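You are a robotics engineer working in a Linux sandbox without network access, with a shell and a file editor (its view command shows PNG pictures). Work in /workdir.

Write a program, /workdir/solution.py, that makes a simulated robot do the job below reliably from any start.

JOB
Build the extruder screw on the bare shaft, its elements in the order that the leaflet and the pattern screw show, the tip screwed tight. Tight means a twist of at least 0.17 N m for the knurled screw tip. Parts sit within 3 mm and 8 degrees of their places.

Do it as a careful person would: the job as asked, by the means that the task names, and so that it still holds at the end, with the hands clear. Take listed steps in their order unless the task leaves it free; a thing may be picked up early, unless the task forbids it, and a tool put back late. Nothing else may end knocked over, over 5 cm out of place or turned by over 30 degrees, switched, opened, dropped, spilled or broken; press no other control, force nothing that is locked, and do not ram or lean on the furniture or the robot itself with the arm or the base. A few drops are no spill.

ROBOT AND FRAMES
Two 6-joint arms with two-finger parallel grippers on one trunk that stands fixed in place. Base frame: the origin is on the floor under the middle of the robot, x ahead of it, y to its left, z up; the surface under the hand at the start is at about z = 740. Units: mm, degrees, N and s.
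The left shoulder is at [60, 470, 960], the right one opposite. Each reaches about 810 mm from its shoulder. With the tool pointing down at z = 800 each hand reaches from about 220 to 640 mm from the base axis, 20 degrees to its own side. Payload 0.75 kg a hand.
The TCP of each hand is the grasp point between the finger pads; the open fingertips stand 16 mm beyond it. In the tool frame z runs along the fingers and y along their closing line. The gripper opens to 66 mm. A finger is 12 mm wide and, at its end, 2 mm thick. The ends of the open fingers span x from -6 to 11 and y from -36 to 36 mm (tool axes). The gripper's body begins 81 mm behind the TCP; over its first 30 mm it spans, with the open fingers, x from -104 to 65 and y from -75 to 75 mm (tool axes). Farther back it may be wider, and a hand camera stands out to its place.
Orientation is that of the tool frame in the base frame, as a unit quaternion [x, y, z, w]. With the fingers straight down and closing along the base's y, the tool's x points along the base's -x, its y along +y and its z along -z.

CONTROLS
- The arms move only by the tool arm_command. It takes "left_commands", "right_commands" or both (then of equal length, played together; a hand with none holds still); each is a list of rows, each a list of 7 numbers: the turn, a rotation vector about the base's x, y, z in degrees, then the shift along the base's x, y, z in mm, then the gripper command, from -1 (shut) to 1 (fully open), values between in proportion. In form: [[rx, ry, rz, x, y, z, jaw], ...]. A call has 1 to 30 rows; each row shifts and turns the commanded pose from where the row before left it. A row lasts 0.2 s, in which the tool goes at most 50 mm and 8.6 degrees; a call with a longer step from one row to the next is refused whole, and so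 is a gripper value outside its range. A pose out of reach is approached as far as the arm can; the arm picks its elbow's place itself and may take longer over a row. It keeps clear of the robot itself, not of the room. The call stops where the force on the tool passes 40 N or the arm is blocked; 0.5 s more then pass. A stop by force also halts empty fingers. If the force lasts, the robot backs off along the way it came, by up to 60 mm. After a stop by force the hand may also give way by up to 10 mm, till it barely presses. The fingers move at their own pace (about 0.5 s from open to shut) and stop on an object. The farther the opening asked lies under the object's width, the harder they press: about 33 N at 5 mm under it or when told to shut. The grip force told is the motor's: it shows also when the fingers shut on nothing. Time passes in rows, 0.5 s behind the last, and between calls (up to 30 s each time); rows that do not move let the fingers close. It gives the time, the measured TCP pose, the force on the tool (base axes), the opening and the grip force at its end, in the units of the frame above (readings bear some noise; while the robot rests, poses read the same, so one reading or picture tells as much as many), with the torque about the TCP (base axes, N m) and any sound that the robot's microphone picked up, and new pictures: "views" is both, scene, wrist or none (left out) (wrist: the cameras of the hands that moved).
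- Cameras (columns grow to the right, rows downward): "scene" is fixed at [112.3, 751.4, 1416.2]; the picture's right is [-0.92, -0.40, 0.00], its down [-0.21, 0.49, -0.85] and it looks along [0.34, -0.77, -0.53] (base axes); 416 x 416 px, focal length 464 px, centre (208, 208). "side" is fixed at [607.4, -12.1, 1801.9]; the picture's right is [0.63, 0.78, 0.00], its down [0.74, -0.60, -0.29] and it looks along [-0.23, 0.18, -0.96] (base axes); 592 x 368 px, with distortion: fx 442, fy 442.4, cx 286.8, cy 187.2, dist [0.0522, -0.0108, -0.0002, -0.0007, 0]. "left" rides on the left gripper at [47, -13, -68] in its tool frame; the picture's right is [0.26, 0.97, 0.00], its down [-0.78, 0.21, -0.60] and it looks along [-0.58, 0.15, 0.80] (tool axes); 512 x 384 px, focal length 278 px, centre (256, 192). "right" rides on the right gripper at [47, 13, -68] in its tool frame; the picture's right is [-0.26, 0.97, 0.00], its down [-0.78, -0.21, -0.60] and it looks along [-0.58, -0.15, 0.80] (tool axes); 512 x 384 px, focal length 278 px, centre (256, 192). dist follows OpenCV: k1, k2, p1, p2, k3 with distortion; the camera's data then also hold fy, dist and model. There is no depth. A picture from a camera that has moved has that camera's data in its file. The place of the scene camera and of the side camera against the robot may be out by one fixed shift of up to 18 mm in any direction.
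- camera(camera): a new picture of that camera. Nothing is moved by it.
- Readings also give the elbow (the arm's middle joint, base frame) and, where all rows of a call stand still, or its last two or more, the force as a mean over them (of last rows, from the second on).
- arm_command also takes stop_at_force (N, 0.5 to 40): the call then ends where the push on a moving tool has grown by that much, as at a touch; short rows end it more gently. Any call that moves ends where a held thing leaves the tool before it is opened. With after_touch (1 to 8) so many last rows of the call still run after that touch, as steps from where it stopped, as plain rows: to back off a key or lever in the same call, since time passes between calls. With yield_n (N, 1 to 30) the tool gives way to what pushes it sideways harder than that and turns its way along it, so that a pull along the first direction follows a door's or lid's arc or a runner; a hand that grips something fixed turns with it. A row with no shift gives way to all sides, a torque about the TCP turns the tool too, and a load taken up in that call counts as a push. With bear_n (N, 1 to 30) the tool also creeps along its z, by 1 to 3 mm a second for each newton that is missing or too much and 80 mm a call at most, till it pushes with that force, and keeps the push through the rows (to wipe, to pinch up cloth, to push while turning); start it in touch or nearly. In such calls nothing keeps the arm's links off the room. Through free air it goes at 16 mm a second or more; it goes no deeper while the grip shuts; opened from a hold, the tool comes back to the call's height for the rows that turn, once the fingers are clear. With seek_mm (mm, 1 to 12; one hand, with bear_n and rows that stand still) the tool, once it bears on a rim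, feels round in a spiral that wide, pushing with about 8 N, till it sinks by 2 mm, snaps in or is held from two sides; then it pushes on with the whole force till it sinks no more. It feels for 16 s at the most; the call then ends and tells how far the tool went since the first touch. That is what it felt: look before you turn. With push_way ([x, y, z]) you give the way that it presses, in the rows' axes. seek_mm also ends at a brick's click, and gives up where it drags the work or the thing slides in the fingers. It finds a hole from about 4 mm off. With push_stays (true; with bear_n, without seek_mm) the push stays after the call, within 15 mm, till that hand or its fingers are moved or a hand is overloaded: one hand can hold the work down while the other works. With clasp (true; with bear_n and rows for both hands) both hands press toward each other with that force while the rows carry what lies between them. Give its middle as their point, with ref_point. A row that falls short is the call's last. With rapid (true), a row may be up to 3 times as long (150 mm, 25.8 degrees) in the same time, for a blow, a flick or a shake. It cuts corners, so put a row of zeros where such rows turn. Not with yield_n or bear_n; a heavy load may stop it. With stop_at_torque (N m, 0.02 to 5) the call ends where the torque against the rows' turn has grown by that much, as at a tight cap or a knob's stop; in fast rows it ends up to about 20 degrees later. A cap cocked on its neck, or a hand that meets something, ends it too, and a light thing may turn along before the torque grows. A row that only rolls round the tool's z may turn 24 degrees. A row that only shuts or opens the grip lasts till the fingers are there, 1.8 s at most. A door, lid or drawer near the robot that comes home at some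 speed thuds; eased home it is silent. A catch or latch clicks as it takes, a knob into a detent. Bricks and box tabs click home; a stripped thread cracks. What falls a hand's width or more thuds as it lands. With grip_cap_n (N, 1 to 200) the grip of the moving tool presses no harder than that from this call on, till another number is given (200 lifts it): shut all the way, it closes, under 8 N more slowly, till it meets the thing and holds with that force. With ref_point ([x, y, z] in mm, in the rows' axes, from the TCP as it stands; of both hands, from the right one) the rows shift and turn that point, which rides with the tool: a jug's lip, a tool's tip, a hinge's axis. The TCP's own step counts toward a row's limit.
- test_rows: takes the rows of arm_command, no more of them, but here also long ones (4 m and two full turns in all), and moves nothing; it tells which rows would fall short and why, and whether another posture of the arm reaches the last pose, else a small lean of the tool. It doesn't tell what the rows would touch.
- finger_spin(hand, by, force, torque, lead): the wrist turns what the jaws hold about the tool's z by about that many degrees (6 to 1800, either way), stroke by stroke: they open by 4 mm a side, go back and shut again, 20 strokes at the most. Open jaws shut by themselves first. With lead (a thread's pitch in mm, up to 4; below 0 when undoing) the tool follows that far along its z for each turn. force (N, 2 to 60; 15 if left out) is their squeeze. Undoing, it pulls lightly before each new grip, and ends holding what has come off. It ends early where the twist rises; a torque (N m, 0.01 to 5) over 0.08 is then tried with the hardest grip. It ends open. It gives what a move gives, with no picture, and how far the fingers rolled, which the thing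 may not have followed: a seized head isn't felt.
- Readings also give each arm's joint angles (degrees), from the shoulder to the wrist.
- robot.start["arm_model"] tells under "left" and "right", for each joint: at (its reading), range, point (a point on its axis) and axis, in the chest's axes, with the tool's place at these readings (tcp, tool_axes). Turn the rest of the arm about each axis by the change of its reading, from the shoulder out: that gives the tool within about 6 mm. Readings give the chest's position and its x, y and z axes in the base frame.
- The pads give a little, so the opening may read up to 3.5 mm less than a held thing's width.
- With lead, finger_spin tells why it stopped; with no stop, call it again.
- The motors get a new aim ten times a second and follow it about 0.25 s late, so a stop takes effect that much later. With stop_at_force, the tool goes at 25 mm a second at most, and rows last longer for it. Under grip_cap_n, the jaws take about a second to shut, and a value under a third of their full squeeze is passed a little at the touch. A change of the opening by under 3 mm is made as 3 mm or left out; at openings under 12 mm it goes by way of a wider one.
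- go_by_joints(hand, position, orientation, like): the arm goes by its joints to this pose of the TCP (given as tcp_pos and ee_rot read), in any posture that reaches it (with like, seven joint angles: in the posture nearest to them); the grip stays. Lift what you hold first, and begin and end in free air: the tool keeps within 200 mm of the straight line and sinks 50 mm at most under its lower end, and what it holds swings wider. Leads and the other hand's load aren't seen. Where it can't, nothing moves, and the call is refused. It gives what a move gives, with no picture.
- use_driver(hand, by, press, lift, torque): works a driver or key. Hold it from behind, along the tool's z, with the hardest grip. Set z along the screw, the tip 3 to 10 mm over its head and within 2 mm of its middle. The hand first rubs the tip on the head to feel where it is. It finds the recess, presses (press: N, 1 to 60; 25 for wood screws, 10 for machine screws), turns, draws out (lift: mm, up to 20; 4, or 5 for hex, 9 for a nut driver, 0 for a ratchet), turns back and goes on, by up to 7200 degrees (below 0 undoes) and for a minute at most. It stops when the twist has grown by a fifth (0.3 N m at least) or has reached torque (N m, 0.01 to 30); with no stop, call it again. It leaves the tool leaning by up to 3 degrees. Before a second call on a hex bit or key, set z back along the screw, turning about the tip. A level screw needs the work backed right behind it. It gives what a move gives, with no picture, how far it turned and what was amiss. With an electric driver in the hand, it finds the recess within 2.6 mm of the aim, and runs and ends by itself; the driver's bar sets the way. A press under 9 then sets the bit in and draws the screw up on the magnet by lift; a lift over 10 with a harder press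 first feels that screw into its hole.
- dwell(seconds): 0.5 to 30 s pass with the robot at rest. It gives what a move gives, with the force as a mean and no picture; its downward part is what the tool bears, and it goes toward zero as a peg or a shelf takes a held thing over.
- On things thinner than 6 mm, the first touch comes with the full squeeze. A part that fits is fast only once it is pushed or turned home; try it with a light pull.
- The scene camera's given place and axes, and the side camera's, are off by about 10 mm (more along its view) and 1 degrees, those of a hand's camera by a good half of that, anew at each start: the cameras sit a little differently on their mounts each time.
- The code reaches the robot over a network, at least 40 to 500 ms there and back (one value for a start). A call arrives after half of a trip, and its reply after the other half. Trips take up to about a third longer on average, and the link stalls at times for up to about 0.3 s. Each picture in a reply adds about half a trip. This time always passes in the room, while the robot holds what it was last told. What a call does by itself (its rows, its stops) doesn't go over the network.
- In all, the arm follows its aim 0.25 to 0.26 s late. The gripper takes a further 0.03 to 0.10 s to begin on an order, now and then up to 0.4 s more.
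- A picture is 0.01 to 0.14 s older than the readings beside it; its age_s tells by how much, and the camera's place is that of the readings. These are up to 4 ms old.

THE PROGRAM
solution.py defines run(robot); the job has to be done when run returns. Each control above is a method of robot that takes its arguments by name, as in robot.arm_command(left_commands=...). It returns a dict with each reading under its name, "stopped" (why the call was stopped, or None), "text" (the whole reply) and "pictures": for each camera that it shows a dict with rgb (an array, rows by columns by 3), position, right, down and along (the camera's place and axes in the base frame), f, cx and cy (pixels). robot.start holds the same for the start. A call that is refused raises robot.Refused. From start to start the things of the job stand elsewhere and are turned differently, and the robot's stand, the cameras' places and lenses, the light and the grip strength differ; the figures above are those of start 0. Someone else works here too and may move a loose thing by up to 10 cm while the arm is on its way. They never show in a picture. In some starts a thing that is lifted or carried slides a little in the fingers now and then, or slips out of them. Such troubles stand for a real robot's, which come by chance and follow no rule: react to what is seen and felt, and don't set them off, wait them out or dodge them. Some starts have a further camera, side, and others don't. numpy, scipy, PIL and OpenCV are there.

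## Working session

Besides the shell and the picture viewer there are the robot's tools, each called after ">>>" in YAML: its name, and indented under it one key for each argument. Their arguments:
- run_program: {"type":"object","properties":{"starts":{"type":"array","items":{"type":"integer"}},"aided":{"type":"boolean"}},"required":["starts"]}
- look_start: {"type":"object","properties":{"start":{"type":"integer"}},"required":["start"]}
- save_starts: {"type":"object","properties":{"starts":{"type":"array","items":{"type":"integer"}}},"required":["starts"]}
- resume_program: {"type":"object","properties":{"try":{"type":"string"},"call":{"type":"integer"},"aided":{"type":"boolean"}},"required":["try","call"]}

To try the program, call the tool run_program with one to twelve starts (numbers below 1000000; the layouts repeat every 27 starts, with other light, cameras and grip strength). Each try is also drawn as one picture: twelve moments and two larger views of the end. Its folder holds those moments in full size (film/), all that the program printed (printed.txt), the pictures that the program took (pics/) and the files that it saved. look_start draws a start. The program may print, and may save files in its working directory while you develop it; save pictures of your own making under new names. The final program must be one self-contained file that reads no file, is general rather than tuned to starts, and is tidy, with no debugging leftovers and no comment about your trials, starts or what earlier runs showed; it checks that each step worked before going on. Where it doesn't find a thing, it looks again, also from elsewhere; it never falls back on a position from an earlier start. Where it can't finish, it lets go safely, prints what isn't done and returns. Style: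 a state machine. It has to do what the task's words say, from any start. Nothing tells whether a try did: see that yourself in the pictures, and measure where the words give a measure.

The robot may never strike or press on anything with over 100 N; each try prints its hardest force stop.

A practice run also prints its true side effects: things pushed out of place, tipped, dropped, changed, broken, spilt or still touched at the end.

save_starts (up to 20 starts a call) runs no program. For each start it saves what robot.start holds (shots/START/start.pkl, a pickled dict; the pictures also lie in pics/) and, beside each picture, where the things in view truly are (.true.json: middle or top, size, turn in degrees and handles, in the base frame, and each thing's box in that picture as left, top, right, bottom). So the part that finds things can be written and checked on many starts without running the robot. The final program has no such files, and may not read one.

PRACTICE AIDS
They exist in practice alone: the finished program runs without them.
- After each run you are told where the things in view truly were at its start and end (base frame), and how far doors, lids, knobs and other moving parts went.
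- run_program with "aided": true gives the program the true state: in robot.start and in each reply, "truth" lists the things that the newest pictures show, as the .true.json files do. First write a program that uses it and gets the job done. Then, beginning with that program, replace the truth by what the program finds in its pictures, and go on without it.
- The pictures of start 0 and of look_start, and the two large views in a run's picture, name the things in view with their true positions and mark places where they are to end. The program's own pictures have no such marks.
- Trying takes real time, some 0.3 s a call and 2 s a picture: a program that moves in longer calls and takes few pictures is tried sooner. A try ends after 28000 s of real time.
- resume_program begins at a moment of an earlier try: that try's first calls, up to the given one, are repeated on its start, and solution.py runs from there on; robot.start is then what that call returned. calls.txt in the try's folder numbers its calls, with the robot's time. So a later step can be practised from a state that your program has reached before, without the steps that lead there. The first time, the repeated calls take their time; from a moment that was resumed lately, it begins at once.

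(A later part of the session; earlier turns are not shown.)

```bash
cd /workdir && cat src/k_bench.py src/m_plan.py
```

```text
# ---------------------------------------------------------------- what is known of the bench

class Bench:
    """The two arms and everything they have found; takes the pictures and keeps that knowledge up to date."""

    def __init__(self, robot):
        self.robot = robot
        self.arms = [Arm(robot, "left"), Arm(robot, "right")]
        self.atlas = Atlas(self.arms)
        self.plates, self.shaft, self.pattern, self.leaflet = [], None, None, None
        self.parts, self.spots, self.stack = [], [], []
        self.surveys, self.maps = [], []
        self.plain = np.zeros(BENCH_GRID.shape[:2])
        self.busy = None
        self.whim, self.chance = 0, np.random.default_rng(0)

    @property
    def stack_top(self):
        return COLLAR_TOP + sum(HEIGHTS[kind] for kind in self.stack)

    @property
    def stud(self):
        return np.r_[self.shaft.place[:2], STUD_TOP]

    def shake(self, shape):
        """Chance additions to ratings; they grow with each setback, so that something else is tried."""
        return self.whim * self.chance.random(shape)

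    def room(self, without=None):
        """What the arms have to keep clear of; until the fixtures are known, that is all below their height."""
        if self.leaflet is None:
            return Room(blocks=[(np.array([UP, [-1, 0, 0]]), np.array([TABLE + 278, -230]))])
        balls = [(*part.place[:2], TABLE + 12, 17) for part in self.parts if part is not without]
        balls += [(*place[:2], TABLE + 12, 17) for place in self.spots]
        normals = np.array([SHEET_FACE, UP, [0, 1, 0], [0, -1, 0]]) @ self.leaflet.axes.T
        blocks = [(normals, normals @ self.leaflet.place + [10, 268, 220, 220])]
        for plate in self.plates:
            normals = np.vstack([plate.axes.T, -plate.axes.T[:2]])
            blocks.append((normals, normals @ plate.place + [35, 40, 0, 35, 40]))
            balls += [(*(plate.place + plate.axes @ corner), 9) for corner in PLATE_CORNERS * 0.81 - 2 * UP]
            balls.append((*plate.place, 20))
        balls += column(self.pattern.place, TABLE + 20, TABLE + 244, 14.5)
        if without is not self.shaft:
            balls += column(self.shaft.place, TABLE + 20, self.stack_top - 6, 14.5)
            balls += column(self.shaft.place, min(self.stack_top, STUD_TOP - 4), STUD_TOP - 4, 7.5)
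        return Room(balls, blocks, self.shaft.place)

    def park(self, arm):
        """Put an arm up over its own side, out of the other's way."""
        goal = np.array([12.0 * arm.side, -24, 104, 0, 95, 0])
        if np.abs(arm.q - goal).max() > 9:
            arm.travel(self.room(), goal)

    def travel(self, arm, goal):
        if self.busy is not arm:
            self.park(self.arms[arm is self.arms[0]])
            self.busy = arm
        arm.travel(self.room(), goal)

    def picture(self, arm):
        arm.send([np.zeros(6)])
        view = View(self.robot.camera(camera=arm.name)["pictures"][arm.name], arm).locate()
        hide_fingers(view)
        return view

    def viewpoints(self, arm, target, distances, leans=(-40, -25, -10, 5, 20)):
        """Postures that have the target in the clear part of the picture, and their lines of sight."""
        azimuth, lean, distance = (a.ravel() for a in np.meshgrid(np.arange(0, 360, 15), leans, distances))
        tool = hand_attitude(azimuth, lean)
        sight = tool @ unit(np.array([-0.28, 0.1 * arm.side, 0.96]))
        q = arm.linkage.joints(tool, target - distance[:, None] * sight - tool @ arm.lens[1])
        good = arm.linkage.slack(q) > 4
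        room = self.room()
        good[good] = arm.leeway(room, q[good], 66) > 24
        others = room.balls[np.hypot(*(room.balls[:, :2] - target[:2]).T) > 48]
        offsets = others[:, :3] - target
        along = np.clip(-sight @ offsets.T, 0, distance[:, None])
        good &= (norm(offsets + along[..., None] * sight[:, None]) > others[:, 3] + 16).all(1)
        return q[good], sight[good]

    def look_at(self, target, distances, slant=30.0, arms=None, unlike=(), leans=(-40, -25, -10, 5, 20)):
        """Picture a place from a handy posture, at about this slant and from another side than before."""
        options = []
        for arm in arms or self.arms:
            q, sight = self.viewpoints(arm, target, distances, leans)
            cost = np.abs((q - arm.q) / Arm.SPEED).max(1) + np.abs(np.arccos(-sight[:, 2]) / RAD - slant)
            cost += 12 * (arm is not self.busy) + norm(arm.camera(q)[1] - target) / 4
            cost += 10 * self.shake(len(q))
            for earlier in unlike:
                cost += 60 * np.exp(-(norm(sight - earlier) / 0.35) ** 2)
            options += [(c, arm, posture) for c, posture in zip(cost, q)]
        if not options:
            raise NoView("no arm can get a view of that place")
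        _, arm, posture = min(options, key=lambda option: option[0])
        self.travel(arm, posture)
        return self.picture(arm)

    def mask(self, view):
        """Where a view could show the bench itself."""
        mask = view.open.copy()
        for plate in self.plates:
            hide_hull(mask, view, post_points(plate.place, TABLE + 10, TABLE + 256, 17))
            hide_hull(mask, view, np.vstack([PLATE_CORNERS, PLATE_CORNERS - 9 * UP]) * 1.12 @ plate.axes.T + plate.place)
        rim = np.vstack([np.linspace(a, b, 8) for a, b, _ in frame_edges(SHEET_CORNERS * [1, 1.06, 1.03] - [12, 0, 0])])
        hide_hull(mask, view, rim @ self.leaflet.axes.T + self.leaflet.place)
        return mask

    def sight_fixtures(self, view):
        """Fit the plates and the shaft where they are expected, and say whether the shaft was seen."""
        for plate in self.plates:
            if norm(plate.place - view.eye) < 620 and view.shows(plate.place + PLATE_CORNERS).sum() >= 2:
                fit = Fit(view, PLATE, plate.axes, plate.place).search(6).refine([1, 1, 2, 3, 3, 4])
                if fit.score > 0.45 and fit.seen > 0.55:
                    self.atlas.add(view, plate, fit)
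        if "tip" not in self.stack and norm(self.stud - view.eye) < 420 and view.shows(self.stud):
            fit = Fit(view, bare_shaft(self.stack_top), self.shaft.axes, self.stud).search(4, level=False)
            fit.refine([0.6, 0.6, 0.5, 2, 2, 2])
            if fit.score > 0.3 and fit.seen > 0.3:
                self.atlas.add(view, self.shaft, fit, STUD_TOP - self.shaft.place[2])
                return True
        return False

    def study_plates(self):
        """Calibrate from scratch on the plates in all survey pictures."""
        for arm in self.arms:
            own = [view for view in self.surveys if view.arm is arm]
            if own:
                arm.mount = find_mount(own)[0]
        self.atlas.views, plates = [], []
        for view in self.surveys:
            hide_fingers(view.locate())
            for centre in blue_patches(view):
                fit = fit_plate(view, centre)
                if fit.score > 0.52 and fit.seen > 0.7:
                    near = [plate for plate in plates if norm(plate.place - fit.place) < 120]
                    if not near:
                        plates.append(Thing("plate", rz(heading(fit.axes[:, 0])), np.r_[fit.place[:2], TABLE + 10]))
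                    self.atlas.add(view, (near or plates[::-1])[0], fit)
            view.maps = None
        self.atlas.solve(3, tolerance=30)
        self.atlas.solve(2)
        self.plates = sorted(plates, key=lambda plate: -self.atlas.sightings(plate))[:2]
        for view in self.surveys:
            view.locate()

    def calibrate(self, arm, count):
        """Picture the plates from postures as unlike each other as may be."""
        places = [plate.place for plate in self.plates]
        for index in range(count):
            targets = places[:1] if index % 2 == 0 else [places[-1], np.mean(places, axis=0)]
            q = np.vstack([self.viewpoints(arm, target, (350, 400, 460, 530))[0] for target in targets])
            used = np.array([arm.read] + [view.read for view in self.surveys if view.arm is arm])
            if len(q):
                self.travel(arm, q[norm((q[:, None] - used) / [12, 15, 20, 20, 20, 70]).min(1).argmax()])
                self.surveys.append(self.picture(arm))

    def tell_plates_apart(self):
        """The pattern screw shows brass and copper above its plate; the bare shaft doesn't."""
        warmth = []
        for plate in self.plates:
            points = plate.place + np.arange(40, 220, 3.0)[:, None] * UP
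            shares = []
            for view in self.surveys:
                colour = view.sample(view.rgb, view.project(points[view.shows(points)])) / bench_white(view)
                shares += list(colour[:, 0] > 1.6 * colour[:, 2] + 0.04)
            warmth.append(np.mean(shares or [0]))
        self.shaft, self.pattern = (self.plates[i] for i in np.argsort(warmth))
        return max(warmth) > 0.06 and min(warmth) < 0.5 * max(warmth)

    def find_leaflet(self, views):
        yaw = heading(self.shaft.axes[:, 0])
        fits = [fit_leaflet(view, centre, yaw) for view in views for centre in blue_patches(view)
                if min(norm(centre - plate.place) for plate in self.plates) > 50]
        fits = [fit for fit in fits if fit.score > 0.45 and fit.seen > 0.25]
        if fits:
            best = max(fits, key=lambda fit: fit.score + 0.3 * fit.seen)
            self.leaflet = Thing("leaflet", rz(heading(best.axes[:, 0])), np.r_[best.place[:2], TABLE])
        return bool(fits)

    def find_station(self):
        """Find the two fixtures and the leaflet from above their height, and calibrate both arms on the way."""
        for x, y in ((430, 40), (560, -120), (400, -150), (560, 220), (330, 250), (330, -400), (560, -400)):
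            for arm in self.arms if x == 430 else sorted(self.arms, key=lambda a: (-a.side * y))[:1]:
                self.surveys.append(self.look_at(np.array([x, y, TABLE]), (370, 420, 480, 560), 15, [arm]))
            if len(self.surveys) >= 4:
                self.study_plates()
                if len(self.plates) == 2:
                    break
        if not self.plates:
            raise Trouble("the fixtures are nowhere to be seen")
        for count in (6, 3, 3):
            for arm in sorted(self.arms, key=lambda a: a is not self.busy):
                if sum(who is arm for who, _, _ in self.atlas.views) < 7 or len(self.plates) < 2:
                    self.calibrate(arm, count)
            self.study_plates()
        if len(self.plates) < 2 or not self.tell_plates_apart():
            raise Trouble("the bare shaft and the pattern screw can't be made out")
        self.atlas.views = []
        for view in self.surveys:
            self.sight_fixtures(view)
            view.maps = None
        self.atlas.solve()
        found = self.find_leaflet([view.locate() for view in self.surveys])
        for aside in (0, 150, -150, 300, -300):
            if not found:
                target = self.shaft.place + self.shaft.axes @ [240, aside, 30]
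                self.surveys.append(self.look_at(target, (400, 480, 560, 640), 40, leans=(5, 20, 30)))
                found = self.find_leaflet(self.surveys[-1:])
        if not found:
            raise Trouble("the leaflet is nowhere to be seen")
        for view in self.surveys:
            self.chart(view)
        self.surveys = []

    def chart(self, view):
        valid, plain, spot = bench_maps(view, self.mask(view))
        self.maps.append((valid, spot))
        self.plain += valid * np.where(plain, 1, -1)

    def unknown_spots(self, least):
        """Places where the maps show a small thing that is no known part."""
        known = [part.place for part in self.parts]
        return [place for place, promise in find_spots(self.maps)
                if promise > least and norm(place - self.shaft.place) < SEARCH_RADIUS
                and all(norm(place - other) > 24 for other in known)]

    def cover(self, centre, radius, times, wanted):
        """Picture the bench round a place until it is all seen so many times, or enough new spots are."""
        cells = BENCH_GRID[::12, ::12]
        missing = (norm(cells - centre) < radius) * times - sum(valid[::12, ::12] for valid, _ in self.maps)
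        missing = np.maximum(missing, 0) * (cells[..., 0] > SLAB_FRONT + 15)
        missing[((cells - self.leaflet.place) @ self.leaflet.axes)[..., 0] > -15] = 0
        for plate in self.plates:
            missing[norm(cells - plate.place) < 65] = 0
        for _ in range(14):
            if missing.sum() < 6 or (self.maps and len(self.unknown_spots(0.36)) >= wanted):
                break
            crowd = cv2.GaussianBlur(missing.astype(np.float32), (0, 0), 3.5) * (missing > 0)
            target = cells[np.unravel_index(crowd.argmax(), crowd.shape)]
            missing[norm(cells - target) < 50] -= 1
            try:
                view = self.look_at(target, (340, 420, 500), 12)
            except NoView:
                missing[norm(cells - target) < 90] = 0
                continue
            self.sight_fixtures(view)
            self.chart(view)
            missing = np.maximum(missing - self.maps[-1][0][::12, ::12], 0)

    def inspect(self, place):
        """Look closely at a place, from more sides while in doubt, and enter the part that is there."""
        views, found = [], []
        for count in range(1, 5):
            views.append(self.look_at(place, (150, 190, 240), 35, unlike=[unit(place - view.eye) for view in views]))
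            self.sight_fixtures(views[-1])
            found += guesses(views[-1], place)[:6]
            kind, fit, value, lead = judge(found, views)
            note("inspect", place, kind, lies(fit.axes), round(value, 2), round(lead, 2), fit.place)
            if value < min(0.12 + 0.06 * count, 0.28):
                return
            if value > 0.46 - 0.04 * count and lead > 0.13 - 0.03 * count:
                break
            place = fit.place
        else:
            return
        axes = rz(yaw_of(fit.axes))
        if lies(fit.axes):
            axes = axes @ ry(90) @ rz(heading((axes @ ry(90)).T @ fit.axes[:, 0]))
        part = Thing(kind, axes, resting_place(kind, axes, fit.place))
        self.parts = [other for other in self.parts if norm(other.place - part.place) > 20] + [part]
        if kind == "mixer" and not lies(axes):
            fit = self.find_bore(part, fit)
        self.atlas.add(fit.view, part, fit)
        self.atlas.solve(1)

    def find_bore(self, mixer, fit):
        """Look into the mixer's bore from above until it is plain which way it is long."""
        scores, sights = bore_scores(fit.view, fit.axes, fit.place), []
        for _ in range(3):
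            view = self.look_at(mixer.place, (120, 150, 190), 5, unlike=sights, leans=(-35, -25, -15, 0))
            sights.append(unit(mixer.place - view.eye))
            again = fit_part(view, "mixer", [mixer.axes], mixer.place, 8)
            if again.score > 0.35:
                fit = again
                scores += bore_scores(view, fit.axes, fit.place)
            note("bore", scores)
            if np.diff(np.sort(scores))[-1] > 0.15:
                break
        mixer.axes = mixer.axes @ rz(45 * scores.argmax())
        return Fit(fit.view, fit.shape, fit.axes @ rz(45 * scores.argmax()), fit.place).refine([0.5, 0.5, 2, 1, 1, 1])

    def sight_part(self, view, part):
        """Fit a part where it is expected, and say whether it is still there."""
        fit = fit_part(view, part.kind, [part.axes], part.place, 5)
        note("sight", part.kind, round(fit.score, 2), round(fit.seen, 2), fit.place - part.place, turn_of(fit.axes @ part.axes.T))
        if fit.score < 0.25 or norm((fit.place - part.place)[:2]) > 6:
            return False
        self.atlas.add(view, part, fit)
        self.atlas.solve(1)
        return True

    def free_places(self, part):
        """Plain places of the bench for setting a part down: near it, and where both arms reach well."""
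        cells = BENCH_GRID[::5, ::5][disc_mean(self.plain > 0, 28)[::5, ::5] > 0.97]
        room = self.room(part)
        apart = norm(cells[:, None, :2] - room.balls[:, :2]) - room.balls[:, 3]
        cells = cells[(apart.min(1) > 38) & (room.to_blocks(cells) > 60)]
        places = [part.place]
        from_shoulders = np.max([norm(cells - arm.linkage.shoulder) for arm in self.arms], axis=0)
        for cost, count in ((norm(cells - part.place), 5), (from_shoulders, 15)):
            for cell in cells[np.argsort(cost)]:
                if len(places) < count and norm(cell - places).min() > 40:
                    places.append(cell)
        return places


# ---------------------------------------------------------------- choosing arm and grasp

LEANS = [-45, -35, -25, -15, 0, 15, 25, 35, 45, 55]
AZIMUTHS = np.arange(0, 360, 10)
PAD = np.array([1.0, 0, 9])
OPEN_GAP, TIGHT_GAP = 44, 38
HOVER = 55
LET_GO_LEVEL = SHAFT_TOP - 26
SCREWING_LEVEL = SHAFT_TOP + 13.5
# Grasps of a lying part with the palm over its nose: lean and azimuth from the nose, then the lean that stands it up.
RIGHTING = ((-35, 0, 55), (45, 180, -45))


def way_in(tool):
    """The hand comes to a grasp halfway between straight down and along its fingers."""
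    return unit(tool[..., 2] - UP)


def pad_rise(tool):
    """How high the pads' middle has to be over a level for the fingertips to stay 3 mm above it."""
    return 3 + 7 * np.abs(tool[..., 2, 2:]) + 6.5 * np.abs(tool[..., 2, :1])


def over(tool, xy, level):
    """The TCP that has the pads round an upright axis and the fingertips just above a level."""
    return np.r_[xy[:2], level] + pad_rise(tool) * UP - tool @ PAD


def beside_stud(tool, stud):
    """The TCP from which the camera sees the stud next to a held part."""
    along, across = tool @ [-0.53, 0, 0.85], tool @ [0.85, 0, 0.53]
    deeper = np.maximum(24 + 30 * across[..., 2:], 0) / np.maximum(-along[..., 2:], 0.1)
    return stud - 30 * across - deeper * along - tool @ PAD


def holding(part, tools):
    """The TCP for gripping a part across its axis; a lying one is held by the end away from the palm."""
    height, axis = HEIGHTS[part.kind], part.axes[:, 2]
    if not lies(part.axes):
        return over(tools, part.place, TABLE)
    palm_side = 1 if part.kind == "tip" else np.clip(-1.8 * tools[..., 2] @ axis, -1, 1)[..., None]
    return part.place + palm_side * (12.5 - height / 2) * axis - tools @ PAD


def strain(arm, room, tools, stages, gap=OPEN_GAP):
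    """How awkward each attitude is at some places of the TCP; infinite where it can't be held."""
    q = np.array([arm.linkage.joints(tools, tcp) for tcp in stages])
    slack = arm.linkage.slack(q).min(0)
    good = slack > 1
    leeway = np.min([arm.leeway(room, stage[good], gap, working=True) for stage in q], axis=0)
    cost = np.full(slack.shape, np.inf)
    cost[good] = np.where(leeway > 2, 8 / slack[good] + 12 / np.maximum(leeway, 2), np.inf)
    return cost + 3 * (1 + tools[..., 2, 2])


def attitudes(yaw):
    return hand_attitude(yaw + AZIMUTHS[None], np.array(LEANS)[:, None])


def least(costs):
    return costs.min(), np.unravel_index(costs.argmin(), costs.shape)


class Move:
    """One arm takes a part and brings it, with the hand in a given attitude, to the shaft or to a place.

    A rough move, which gets a part out of a tight corner, has its own way in, given in the tool frame.
    """

    def __init__(self, cost, arm, part, grasp, attitude, place=None, slant=None):
        self.cost, self.arm, self.part, self.attitude, self.place = cost, arm, part, attitude, place
        self.slant, self.rough = slant, slant is not None
        self.gap = TIGHT_GAP if self.rough else OPEN_GAP
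        back = rz(-yaw_of(part.axes))
        self.tool, self.offset = back @ grasp[0], back @ (grasp[1] - part.place)

    def grasp(self, axes, place):
        """The tool's pose for the part in this pose."""
        return rz(yaw_of(axes)) @ self.tool, place + rz(yaw_of(axes)) @ self.offset

    def way(self, tool):
        return tool @ self.slant if self.rough else way_in(tool)

    def turn_back(self):
        """Make it the move that puts the part back as it was."""
        self.attitude, self.place = self.grasp(self.part.axes, self.part.place)[0], self.part.place


class Planner:
    """Rates grasps, as tables by lean and by azimuth from the part's yaw, and picks the easiest next move."""

    RELAY = 5.0

    def __init__(self, bench):
        self.bench = bench
        self.bore_yaw = heading(bench.shaft.axes[:, 1])
        self.at_shaft = {arm: self.shaft_strain(arm) for arm in bench.arms}

    def shaft_strain(self, arm):
        tools, stud = attitudes(self.bore_yaw), self.bench.stud
        stages = [beside_stud(tools, stud) + 10 * UP, over(tools, stud, STUD_TOP + 10), over(tools, stud, LET_GO_LEVEL)]
        return strain(arm, self.bench.room(self.bench.shaft), tools, stages)

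    def bench_strain(self, arm, part, place, yaw):
        tools = attitudes(yaw)
        tcp = over(tools, place, TABLE)
        return strain(arm, self.bench.room(part), tools, [tcp, tcp - HOVER * way_in(tools)])

    def grasp_strain(self, arm, part):
        costs = self.bench_strain(arm, part, part.place, yaw_of(part.axes))
        if lies(part.axes):
            costs[:, AZIMUTHS % 180 != 0] = np.inf
        return costs + 0.5 * (arm is not self.bench.busy) + self.bench.shake(costs.shape)

    @staticmethod
    def righting_grasps(kind):
        return [((LEANS.index(lean), (azimuth + flip) % 360 // 10), upright) for lean, azimuth, upright in RIGHTING
                for flip in ((0,) if kind == "tip" else (0, 180))]

    def threading(self, arm, kind, lying):
        """For each grasp, the least strain at the shaft and the hand's attitude for it."""
        costs, tools = self.at_shaft[arm], attitudes(self.bore_yaw)
        rows, columns = np.indices(costs.shape)
        if kind == "tip":
            costs = np.maximum(costs, np.roll(costs, 1, 1))
            columns = costs.argmin(1)[rows]
        else:
            columns = np.where(costs <= np.roll(costs, 18, 1), columns, (columns + 18) % 36)
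        costs, tools = costs[rows, columns], tools[rows, columns]
        if not lying:
            return costs, tools
        laid, laid_tools = np.full(costs.shape, np.inf), tools.copy()
        for grasp, upright in self.righting_grasps(kind) if kind == "tip" else ():
            laid[grasp], laid_tools[grasp] = costs[LEANS.index(upright), 0], tools[LEANS.index(upright), 0]
        return laid, laid_tools

    def onward(self, tables, kind, lying):
        """For each yaw of a part at a place with these tables, the least strain from there on."""
        best = np.full(36, np.inf)
        for arm, table in tables.items():
            costs = self.threading(arm, kind, lying)[0]
            for grasp, _ in self.righting_grasps(kind) if lying else ():
                costs[grasp] = min(costs[grasp], 2 * self.RELAY)
            best = np.minimum(best, [(np.roll(table, -yaw, 1) + costs).min() for yaw in range(36)])
        return best

    @staticmethod
    def move(cost, arm, part, grasp, attitude, place=None):
        tool = attitudes(yaw_of(part.axes))[tuple(grasp)]
        return Move(cost, arm, part, (tool, holding(part, tool)), attitude, place)

    def relays(self, part, grasps):
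        """Moves that set a part down elsewhere, turned, or stood up."""
        lying, tools = lies(part.axes), attitudes(0)
        for place in self.bench.free_places(part):
            tables = {arm: self.bench_strain(arm, part, place, 0) for arm in self.bench.arms}
            onward = self.onward(tables, part.kind, lying) + self.RELAY
            standing = self.onward(tables, part.kind, False).clip(0, 2 * self.RELAY).mean() + self.RELAY
            for arm, table in tables.items():
                cost, (yaw, *grasp) = least(np.array([grasps[arm] + np.roll(table, -yaw, 1) + onward[yaw]
                                                      for yaw in range(36)]))
                yield self.move(cost, arm, part, grasp, tools[grasp[0], (grasp[1] + yaw) % 36], place)
                for grasp, upright in self.righting_grasps(part.kind) if lying else ():
                    row = LEANS.index(upright - 10 * np.sign(upright))
                    cost = grasps[arm][grasp] + table[row].min() + standing
                    yield self.move(cost, arm, part, grasp, tools[row, table[row].argmin()], place)

    def rough_grasp(self, arm, part):
        """Cost, pose and way in of the grasp with most room, be it askew, high up or at a lying part's ends."""
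        grid = np.meshgrid(np.arange(0, 360, 5), np.arange(-55, 61, 5), np.arange(-24, 25, 8), np.arange(0, 17, 4))
        azimuth, lean, roll, rise = (values.ravel() for values in grid)
        tools = rz(yaw_of(part.axes) + azimuth) @ about(0, roll) @ ry(180 - lean)
        tilt, lying = np.abs(tools[:, 2, 1]), lies(part.axes)
        rise = rise + (TIGHT_GAP / 2 + 1) * tilt
        spare = 7 - rise if lying else HEIGHTS[part.kind] - 7.5 - 12.5 * tilt - rise
        doubt = 4 / (1 + np.abs(spare)) + lying * 6 * np.sin(2 * azimuth * RAD) ** 2 + self.bench.shake(len(rise))
        tools, doubt, rise = tools[spare > 0], doubt[spare > 0], rise[spare > 0]
        tcps = over(tools, part.place, TABLE) + rise[:, None] * UP
        room = self.bench.room(part)
        best = np.argsort(strain(arm, room, tools, [tcps], TIGHT_GAP) + doubt)[:30]
        fan = np.vstack([-UP] + [hand_attitude(np.arange(0, 360, 45), slope)[..., 2] for slope in (20, 40)])
        best, ways = np.repeat(best, len(fan)), np.tile(fan, (len(best), 1))
        room.balls = np.vstack([room.balls, [*part.place, 12.5]])
        stages = [tcps[best] - share * HOVER * ways for share in (0, 0.15, 0.3, 0.6, 1)]
        costs = strain(arm, room, tools[best], stages, TIGHT_GAP) + doubt[best]
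        costs += strain(arm, room, tools[best], stages[-1:]) / 2 + 2 * norm(ways - way_in(tools[best]))
        cost, (index,) = least(costs)
        return cost, tools[best[index]], tcps[best[index]], ways[index]

    def rough_moves(self, part):
        """Moves that take a part out of a tight corner and set it down in the open, however it comes to rest."""
        grasps = {arm: self.rough_grasp(arm, part) for arm in self.bench.arms}
        spins, room = rz(AZIMUTHS), self.bench.room(part)
        for place in self.bench.free_places(part)[1:]:
            tables = {arm: self.bench_strain(arm, part, place, 0) for arm in self.bench.arms}
            onward = self.onward(tables, part.kind, lies(part.axes)).clip(0, 4 * self.RELAY).mean() + self.RELAY
            for arm, (cost, tool, tcp, way) in grasps.items():
                tcps = place * [1, 1, 0] + spins @ (tcp - part.place * [1, 1, 0])
                more, yaw = least(strain(arm, room, spins @ tool, [tcps, tcps - HOVER * spins @ way]))
                yield Move(cost + more + onward, arm, part, (tool, tcp), spins[yaw] @ tool, place, way @ tool)

    def next_move(self, parts):
        """The easiest move that gets one of these parts on the shaft, or nearer to that."""
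        moves, grasps = [], {}
        for part in parts:
            grasps[part] = {arm: self.grasp_strain(arm, part) for arm in self.bench.arms}
            for arm, table in grasps[part].items():
                costs, tools = self.threading(arm, part.kind, lies(part.axes))
                cost, grasp = least(table + costs)
                moves.append(self.move(cost, arm, part, grasp, tools[grasp]))
        if min(move.cost for move in moves) > 2 * self.RELAY:
            moves += [move for part in parts for move in self.relays(part, grasps[part])]
        if min(move.cost for move in moves) > 4 * self.RELAY:
            moves += [move for part in parts for move in self.rough_moves(part)]
        move = min(moves, key=lambda move: move.cost)
        if move.cost == np.inf:
            raise Trouble(f"no way to bring the {move.part.kind} to the shaft")
        return move

    def strokes(self):
        """The arm, the lean and the range of azimuths for the longest easy stroke round the tip."""
        options, stud = [], self.bench.stud
        tools, room = attitudes(0), self.bench.room(self.bench.shaft)
        tcp = np.r_[stud[:2], SCREWING_LEVEL] - tools @ PAD
        for arm in self.bench.arms:
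            costs = strain(arm, room, tools, [tcp, tcp - 40 * way_in(tools)])
            for lean in (35, 45, 55):
                for steps in range(3, 10):
                    worst = np.max([np.roll(costs[LEANS.index(lean)], step) for step in range(steps + 1)], axis=0)
                    options.append((worst.min() - 0.5 * steps + abs(lean - 45) / 10, arm, lean,
                                    AZIMUTHS[worst.argmin()], 10 * steps))
        cost, *stroke = min(options, key=lambda option: option[0])
        if cost == np.inf:
            raise Trouble("no arm can turn the tip")
        return stroke
```

```bash
cd /workdir && cat src/a_geometry.py src/b_room.py src/c_arm.py
```

```text
"""Build the extruder screw on the bare shaft and screw its tip tight.

Both hand cameras survey the bench and calibrate the arms on what they see. Each part is then looked
at closely, picked up, measured in the fingers and threaded on the shaft; the tip is turned home in
strokes until the fingers slip on it. Lengths are in mm, angles in degrees.
"""
import contextlib
import heapq

import cv2
import numpy as np
from scipy.spatial.transform import Rotation

ORDER = ("feed", "feed", "metering", "kneading", "kneading", "reverse", "feed", "metering", "mixer", "metering",
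         "metering")
SEARCH_RADIUS = 480.0
TABLE = 740.0
COLLAR_TOP = TABLE + 24
FLATS_TOP = TABLE + 221
SHAFT_TOP = TABLE + 226
STUD_TOP = TABLE + 236
UP = np.array([0.0, 0.0, 1.0])
RAD = np.pi / 180


class Trouble(Exception):
    """A step did not work; the state machine decides how to go on."""


class NoView(Trouble):
    """No hand camera can be brought to see a place."""


# ---------------------------------------------------------------- geometry

def norm(v):
    return np.linalg.norm(v, axis=-1)


def unit(v):
    return v / np.maximum(norm(v), 1e-12)[..., None]


def wrap(angle, period=360):
    return (angle + period / 2) % period - period / 2


def turn(vector):
    return Rotation.from_rotvec(np.array(vector, float) * RAD).as_matrix()


def turn_of(matrix):
    return Rotation.from_matrix(matrix).as_rotvec() / RAD


def about(axis, angle):
    """Rotation matrices about a coordinate axis, for any array of angles."""
    angle = np.asarray(angle, float) * RAD
    i, j = (axis + 1) % 3, (axis + 2) % 3
    matrix = np.zeros(angle.shape + (3, 3))
    matrix[..., axis, axis] = 1
    matrix[..., i, i] = matrix[..., j, j] = np.cos(angle)
    matrix[..., j, i] = np.sin(angle)
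    matrix[..., i, j] = -np.sin(angle)
    return matrix


def ry(angle):
    return about(1, angle)


def rz(angle):
    return about(2, angle)


def transposed(matrix):
    return np.swapaxes(matrix, -1, -2)


def apply(matrix, vector):
    return (matrix @ np.asarray(vector, float)[..., None])[..., 0]


def heading(vector):
    return np.arctan2(vector[..., 1], vector[..., 0]) / RAD


def straightened(axes, direction):
    """The axes, turned as little as may be to have their z along a direction."""
    normal = np.cross(axes[:, 2], unit(direction))
    return turn(unit(normal) * np.arctan2(norm(normal), axes[:, 2] @ unit(direction)) / RAD) @ axes


def hand_attitude(azimuth, lean):
    """The fingers point down, leaning toward the azimuth; a positive lean lowers the camera's side."""
    return rz(azimuth) @ ry(180 - np.asarray(lean, float))


class Linkage:
    """Closed-form kinematics of one arm, with waist and rolls counted anticlockwise."""

    LOW = np.array([-120.0, -90, 28, -105, 14, -166])
    HIGH = np.array([120.0, 68, 165, 105, 119, 166])

    def __init__(self, model, chest):
        moving = [0, 1, 3, 4, 5, 6]
        points = np.array(model["point"])[moving] + chest
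        way = np.sign(model["axis"][0][2])
        self.signs = np.array([way, 1, 1, way, 1, way])
        at = np.array(model["at"])[moving] * self.signs
        self.shoulder = points[1]
        self.upper = (rz(at[0]) @ ry(at[1])).T @ (points[2] - points[1]) * [1, 0, 1]
        self.fore = norm(points[4] - points[2])
        self.hand = norm(np.array(model["tcp"]) + chest - points[4])

    def links(self, q):
        """Elbow, wrist and the frames of waist, forearm, wrist and tool."""
        waist = rz(q[..., 0])
        fore = waist @ ry(q[..., 1] + q[..., 2])
        roll = fore @ rz(q[..., 3])
        tool = roll @ ry(q[..., 4]) @ rz(q[..., 5])
        elbow = self.shoulder + waist @ ry(q[..., 1]) @ self.upper
        return elbow, elbow + self.fore * fore[..., 2], waist, fore, roll, tool

    def pose(self, q):
        _, wrist, _, _, _, tool = self.links(q)
        return tool, wrist + self.hand * tool[..., 2]

    def axes(self, q):
        """Direction of each joint's axis and a point on it."""
        elbow, wrist, waist, fore, roll, tool = self.links(q)
        return (np.array([UP, waist[:, 1], waist[:, 1], fore[:, 2], roll[:, 1], tool[:, 2]]),
                np.array([self.shoulder, self.shoulder, elbow, wrist, wrist, wrist]))

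    def joints(self, tool, tcp):
        """Elbow-up joint angles; a pose out of reach gives a stretched elbow."""
        reach = tcp - self.hand * tool[..., 2] - self.shoulder
        far, upper = norm(reach), norm(self.upper)
        rise = np.arcsin(reach[..., 2] / far) / RAD

        def corner(near, opposite):
            return np.arccos(np.clip((near ** 2 + far ** 2 - opposite ** 2) / (2 * near * far), -1, 1)) / RAD

        waist = heading(reach)
        shoulder = np.arctan2(self.upper[2], self.upper[0]) / RAD - rise - corner(upper, self.fore)
        pitch = 90 - rise + corner(self.fore, upper)
        rest = transposed(rz(waist) @ ry(pitch)) @ tool
        return np.stack([waist, shoulder, pitch - shoulder, heading(rest[..., 2]),
                         np.arccos(np.clip(rest[..., 2, 2], -1, 1)) / RAD,
                         np.arctan2(rest[..., 2, 1], -rest[..., 2, 0]) / RAD], -1)

    def slack(self, q):
        """Degrees left to the nearest working limit of a joint."""
        return np.minimum(q - self.LOW, self.HIGH - q).min(-1)


# ---------------------------------------------------------------- what stands in the way

SLAB_FRONT, SLAB_TOP = 170.0, 834.0


def hand_boxes(side, gap):
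    """Centres and half sizes of boxes round a hand, in its tool frame; the fingertips come last."""
    camera = sorted([-2 * side, -31 * side])
    boxes = [(-28, 22, -76, 76, -104, -77), (22, 66, *camera, -104, -64), (-120, -30, -26, 26, -144, -96),
             (-36, 36, -36, 36, -190, -100)]
    for x0, x1, thick, z0, z1 in ((-33, 25, 28, -77, -32), (-24, 21, 22, -32, -15), (-14, 15, 14, -15, 2),
                                  (-7, 8, 6, 2, 16)):
        boxes += [(x0, x1, gap / 2, gap / 2 + thick, z0, z1), (x0, x1, -gap / 2 - thick, -gap / 2, z0, z1)]
    spans = np.array(boxes, float).reshape(-1, 3, 2)
    return spans.mean(2), (spans[..., 1] - spans[..., 0]) / 2


def arm_balls(linkage, q):
    """Centres and radii of balls along the upper arm and the forearm."""
    elbow, wrist = linkage.links(q)[:2]
    upper = [linkage.shoulder + (elbow - linkage.shoulder) * t for t in (0.4, 0.7, 1.0)]
    fore = [elbow + (wrist - elbow) * t for t in np.linspace(0.16, 1, 7)]
    return np.stack(upper + fore, -2), np.array([50.0] * 3 + [40.0] * 6 + [45.0])


def column(xy, bottom, top, radius):
    heights = np.linspace(bottom, top, int((top - bottom) / 10) + 2)
    return [(xy[0], xy[1], z, radius) for z in heights]


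class Room:
    """Balls and convex blocks that an arm has to keep clear of, besides the bench and the base slab.

    Farther than SEARCH_RADIUS from the middle nothing has been looked at, so the hand stays high there.
    """

    CORNERS = np.array([(x, y, z) for x in (-1, 1) for y in (-1, 1) for z in (-1, 1)], float)

    def __init__(self, balls=(), blocks=(), middle=None):
        self.balls = np.array(balls, float).reshape(-1, 4)
        self.blocks, self.middle = list(blocks), middle

    def to_blocks(self, points):
        ahead, above = points[..., 0] - SLAB_FRONT, points[..., 2] - SLAB_TOP
        gaps = np.hypot(np.maximum(ahead, 0), np.maximum(above, 0)) + np.minimum(np.maximum(ahead, above), 0)
        for normals, offsets in self.blocks:
            gaps = np.minimum(gaps, (points @ normals.T - offsets).max(-1))
        if self.middle is not None:
            inside = SEARCH_RADIUS + 60 - norm(points[..., :2] - self.middle[:2])
            gaps = np.minimum(gaps, np.maximum(inside, points[..., 2] - TABLE - 165))
        return gaps

    def clearance(self, linkage, side, q, gap, load=None, working=False, floor=TABLE):
        """Least distance to anything for each posture; working fingertips may come down to the bench."""
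        q = np.reshape(q, (-1, 6))
        if len(q) > 400:
            return np.concatenate([self.clearance(linkage, side, q[i:i + 400], gap, load, working, floor)
                                   for i in range(0, len(q), 400)])
        tool, tcp = linkage.pose(q)
        centres, halves = hand_boxes(side, gap)
        if load is not None and not working:
            centres, halves = np.vstack([centres, load]), np.vstack([halves, [15, 13, 15]])
        corners = centres[:, None] + halves[:, None] * self.CORNERS
        rail = (corners[0, [0, 1, 4, 5]] + corners[0, [2, 3, 6, 7]]) / 2
        points = np.vstack([rail, corners.reshape(-1, 3)]) @ transposed(tool) + tcp[:, None]
        low = points[:, :-32] if working else points
        least = np.minimum(low[..., 2].min(1) - floor, self.to_blocks(points).min(1))
        joints, radii = arm_balls(linkage, q)
        least = np.minimum(least, (np.minimum(self.to_blocks(joints), joints[..., 2] - floor) - radii).min(1))
        if len(self.balls):
            apart = norm(joints[:, :, None] - self.balls[:, :3]) - radii[:, None] - self.balls[:, 3]
            least = np.minimum(least, apart.min((1, 2)))
            local = (self.balls[:, :3] - tcp[:, None]) @ tool
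            i, j = np.nonzero(norm(local - [0, 0, -90]) < 190 + self.balls[:, 3])
            out = np.abs(local[i, j, None] - centres) - halves
            gaps = norm(np.maximum(out, 0)) + np.minimum(out.max(-1), 0)
            np.minimum.at(least, i, gaps.min(1) - self.balls[j, 3])
        return np.minimum(least, 60)


# ---------------------------------------------------------------- one arm

def nominal_mount(side):
    right, down, along = [0.256 * side, 0.9667, 0], [-0.776, 0.2055 * side, -0.5965], [-0.5766, 0.1527 * side, 0.8027]
    return Rotation.from_matrix(np.array([right, down, along]).T).as_matrix(), np.array([47.2, -12.7 * side, -67.9])


class Lag:
    """How far each joint rests from its aim: it droops, and friction holds it back.

    A Kalman filter learns both for the shoulder and the elbow, which bear the arm's weight.
    """

    NOISE = np.array([1, 0.1, 0.22, 1, 1, 1])
    DRIFT = np.array([0, 1, 1, 0, 0, 0])[:, None, None] * np.diag([1, 0.15])

    def __init__(self, linkage):
        self.linkage = linkage
        self.way = np.zeros(6)
        self.sizes = np.array([(0, 0.1), (0.75, 0.55), (0.55, 0.33), (0, 0.17), (0, 0.17), (0, 0.17)])
        self.doubt = 0.06 * self.DRIFT

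    def terms(self, read):
        elbow, wrist, waist, _, _, tool = self.linkage.links(read)
        middle = 0.3 * elbow + 0.55 * wrist + 60 * tool[:, 2] - 0.85 * self.linkage.shoulder
        loads = np.array([1, max(middle @ waist[:, 0] / 235, 0.3), 1, 1, 1, 1])
        return loads[:, None] * np.c_[np.ones(6), -self.way]

    def aim(self, before, after):
        """Where to aim the joints so that they go from one posture to another."""
        self.way = np.sign(after - before) * (np.abs(after - before) > 0.04)
        self.doubt += self.DRIFT * (0.0005 + 0.0001 * np.abs(after - before).sum())
        return after - (self.terms(after) * self.sizes).sum(1)

    def learn(self, aim, read):
        terms = self.terms(read) * np.abs(self.way)[:, None]
        spread = apply(self.doubt, terms)
        gain = spread / ((terms * spread).sum(1) + self.NOISE ** 2)[:, None]
        self.sizes += gain * np.clip(read - aim - (terms * self.sizes).sum(1), -0.7, 0.7)[:, None]
        self.sizes = np.clip(self.sizes, [-0.5, 0.05], [2, 1.2])
        self.doubt -= gain[:, :, None] * spread[:, None]


class Arm:
    """Moves one soft arm. Postures are true joint angles: the readings plus the offsets found so far.

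    The errors are the joints' offsets, the shoulder's shift, and the camera's turn and shift on its mount.
    """

    SPEED = np.array([4.0, 4, 4.5, 7, 6, 8])
    DIVISIONS = np.repeat([100, 10], 3)  # The robot rounds its rows to these parts of a degree and of a mm.

    def __init__(self, robot, name):
        self.robot, self.name = robot, name
        self.side = 1 if name == "left" else -1
        self.nominal, self.linkage = (Linkage(robot.start["arm_model"][name], np.array(robot.start["chest position"]))
                                      for _ in range(2))
        self.errors = np.zeros(15)
        self.mount = nominal_mount(self.side)
        self.lag = Lag(self.nominal)
        self.jaw = 1.0
        self.load = None
        self.take_readings(robot.start)
        self.command = self.read_pose

    def take_readings(self, reply):
        name = self.name
        self.reply = reply
        self.read_pose = (Rotation.from_quat(reply[name + "_ee_rot"]).as_matrix(),
                          np.array(reply[name + "_tcp_pos"], float))
        self.read = self.nominal.joints(*self.read_pose)
        self.gap = reply[name + "_finger_gap"]
        self.twist = reply[name + "_torque"][2]

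    def true_of(self, read):
        return read + self.errors[:6]

    def read_of(self, q):
        return q - self.errors[:6]

    def correct(self, step):
        self.errors = self.errors + step
        self.linkage.shoulder = self.nominal.shoulder + self.errors[6:9]

    @property
    def q(self):
        return self.true_of(self.read)

    @property
    def pose(self):
        return self.linkage.pose(self.q)

    @property
    def tcp(self):
        return self.pose[1]

    @property
    def lens(self):
        """The camera's axes and place in the tool frame."""
        return turn(self.errors[-6:-3]) @ self.mount[0], self.mount[1] + self.errors[-3:]

    def camera(self, q):
        (tool, tcp), (axes, eye) = self.linkage.pose(q), self.lens
        return tool @ axes, tcp + tool @ eye

    def clearance(self, room, q, gap=None, working=False):
        return room.clearance(self.linkage, self.side, q, self.gap if gap is None else gap, self.load, working)

    def leeway(self, room, q, gap, working=False):
        """The clearance, or nil for postures that the robot would take for touching its own base."""
        if not len(q):
            return np.zeros(0)
        own = Room().clearance(self.nominal, self.side, self.read_of(q), gap, floor=0)
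        return self.clearance(room, q, gap, working) * (own > 6)

    def send(self, rows, **options):
        """Play rows and keep track of the commanded pose."""
        for first in range(0, len(rows), 30):
            part = [[float(v) for v in row] + [self.jaw] for row in rows[first:first + 30]]
            reply = self.robot.arm_command(**{self.name + "_commands": part}, views="none", **options)
            self.take_readings(reply)
            if reply["stopped"] or "short by" in reply["text"]:
                self.command = self.read_pose
                raise Trouble(f"{self.name} arm: {reply['stopped'] or 'a pose is out of reach'}")
            for row in part:
                self.command = turn(row[:3]) @ self.command[0], self.command[1] + row[3:6]

    def follow(self, path, start=None, learn=True, **options):
        """Go through postures, aiming beyond each by the joints' droop and friction, and come to rest."""
        reads = self.read_of(np.vstack([self.q if start is None else start, path]))
        tool, tcp = self.command
        rows = []
        for before, after in zip(reads, reads[1:]):
            next_tool, next_tcp = self.nominal.pose(self.lag.aim(before, after))
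            step = np.r_[turn_of(next_tool @ tool.T), next_tcp - tcp]
            count = int(max(norm(step[:3]) / 8.5, norm(step[3:]) / 49)) + 1
            row = np.round(step / count * self.DIVISIONS) / self.DIVISIONS
            rows += [row] * count
            tool, tcp = turn(count * row[:3]) @ tool, tcp + count * row[3:]
        self.send(rows + [np.zeros(6)] * int(min(1.5 * np.abs(after - before).max(), 5)), **options)
        if learn:
            self.lag.learn(self.nominal.joints(*self.command), self.read)

    def sweep(self, goals):
        """Go from posture to posture along straight lines of the joints, easing in and out."""
        path, q = [], self.q
        for goal in goals:
            count = int(1.3 * np.abs((goal - q) / self.SPEED).max()) + 2
            share = np.linspace(0, 1, count + 1)[1:, None]
            path += list(q + (goal - q) * (share + 3 * share ** 2 - 2 * share ** 3) / 2)
            q = goal
        self.follow(path)

    def line(self, tool, tcp, step=20.0):
        """Postures along the straight way of the tool to a pose."""
        now, here = self.pose
        spin = turn_of(tool @ now.T)
        count = int(max(norm(tcp - here) / step, norm(spin) / 5)) + 1
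        share = np.linspace(0, 1, count + 1)[1:, None]
        return self.linkage.joints(turn(spin * share) @ now, here + (tcp - here) * share)

    def glide(self, tool, tcp, step=20.0, learn=True):
        self.follow(self.line(tool, tcp, step), learn=learn)

    def nudge(self, tcp):
        """Correct the place with the three big joints; the elbow moves in jerks, so it rests if little is asked of it."""
        spins, pivots = self.linkage.axes(self.q)
        moves = np.cross(spins, self.tcp - pivots) * RAD
        change = np.linalg.lstsq(moves[:3].T, tcp - self.tcp, rcond=None)[0]
        if abs(change[2]) < 0.25:
            change = np.linalg.lstsq(moves[:2].T, tcp - self.tcp, rcond=None)[0]
        self.follow([self.q + np.pad(change, (0, 6 - len(change)))])

    def settle(self, tool, tcp, within, tries=4, step=20.0):
        """Glide to a pose and correct until the readings are close to it."""
        self.glide(tool, tcp, step)
        for _ in range(tries - 1):
            if norm(turn_of(self.pose[0] @ tool.T)) > 1.5:
                self.glide(tool, tcp, step)
            elif norm(self.tcp - tcp) > within:
                self.nudge(tcp)

    def travel(self, room, goal):
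        self.sweep(find_way(self, room, self.q, goal))

    def set_jaws(self, gap, **options):
        self.jaw = float(np.clip(gap / 33 - 1, -1, 1))
        self.send([np.zeros(6)], **options)

    def synchronise(self):
        """Give the robot an absolute pose, so that the commanded one is known."""
        tool, tcp = self.nominal.pose(self.lag.aim(self.read, self.read))
        reply = self.robot.go_by_joints(hand=self.name, position=tcp.tolist(),
                                        orientation=Rotation.from_matrix(tool).as_quat().tolist(),
                                        like=self.reply[self.name + "_joint angles"])
        self.command = tool, tcp
        self.take_readings(reply)


def find_way(arm, room, start, goal, margin=24.0):
    """Postures that lead to the goal clear of the room, from a lazily checked road map."""
    linkage = arm.linkage
    ends = np.array([start, goal])
    end_tcps, end_gaps = linkage.pose(ends)[1], arm.clearance(room, ends)

    def free(a, b):
        q = np.linspace(a, b, int(np.abs((b - a) / [1, 1, 1, 3, 2, 4]).max()) + 2)
        away = norm(linkage.pose(q)[1][:, None] - end_tcps)
        needed = np.minimum((end_gaps - 3 + 0.15 * away).min(1), margin)
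        return (arm.clearance(room, q) >= needed).all()

    if free(start, goal):
        return [goal]
    chance = np.random.default_rng(0)
    for count in (60, 200, 500):
        share = np.clip(chance.uniform(-0.4, 1.4, (count, 1)) + chance.normal(0, 0.15, (count, 6)), 0, 1)
        nodes = start + (goal - start) * share
        nodes += chance.uniform(0, 1, (count, 1)) * chance.normal([0, -22, 0, 0, 8, 0], [9, 12, 16, 12, 18, 25], (count, 6))
        nodes = nodes[linkage.slack(nodes) > 0]
        nodes = np.vstack([ends, nodes[arm.clearance(room, nodes) > margin]])
        costs = norm((nodes[:, None] - nodes) / Arm.SPEED) + 3
        queue, parent = [(costs[0, 1], 0.0, 0, 0)], {}
        while queue:
            _, spent, node, before = heapq.heappop(queue)
            if node in parent or (node and not free(nodes[before], nodes[node])):
                continue
            parent[node] = before
            if node == 1:
                way = [1]
                while parent[way[-1]]:
                    way.append(parent[way[-1]])
                return list(nodes[way[::-1]])
            for other in {1, *np.argsort(costs[node])[:30].tolist()} - parent.keys():
                cost = spent + costs[node, other]
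                heapq.heappush(queue, (cost + costs[other, 1], cost, other, node))
    raise Trouble(f"{arm.name} arm: no clear way")
```

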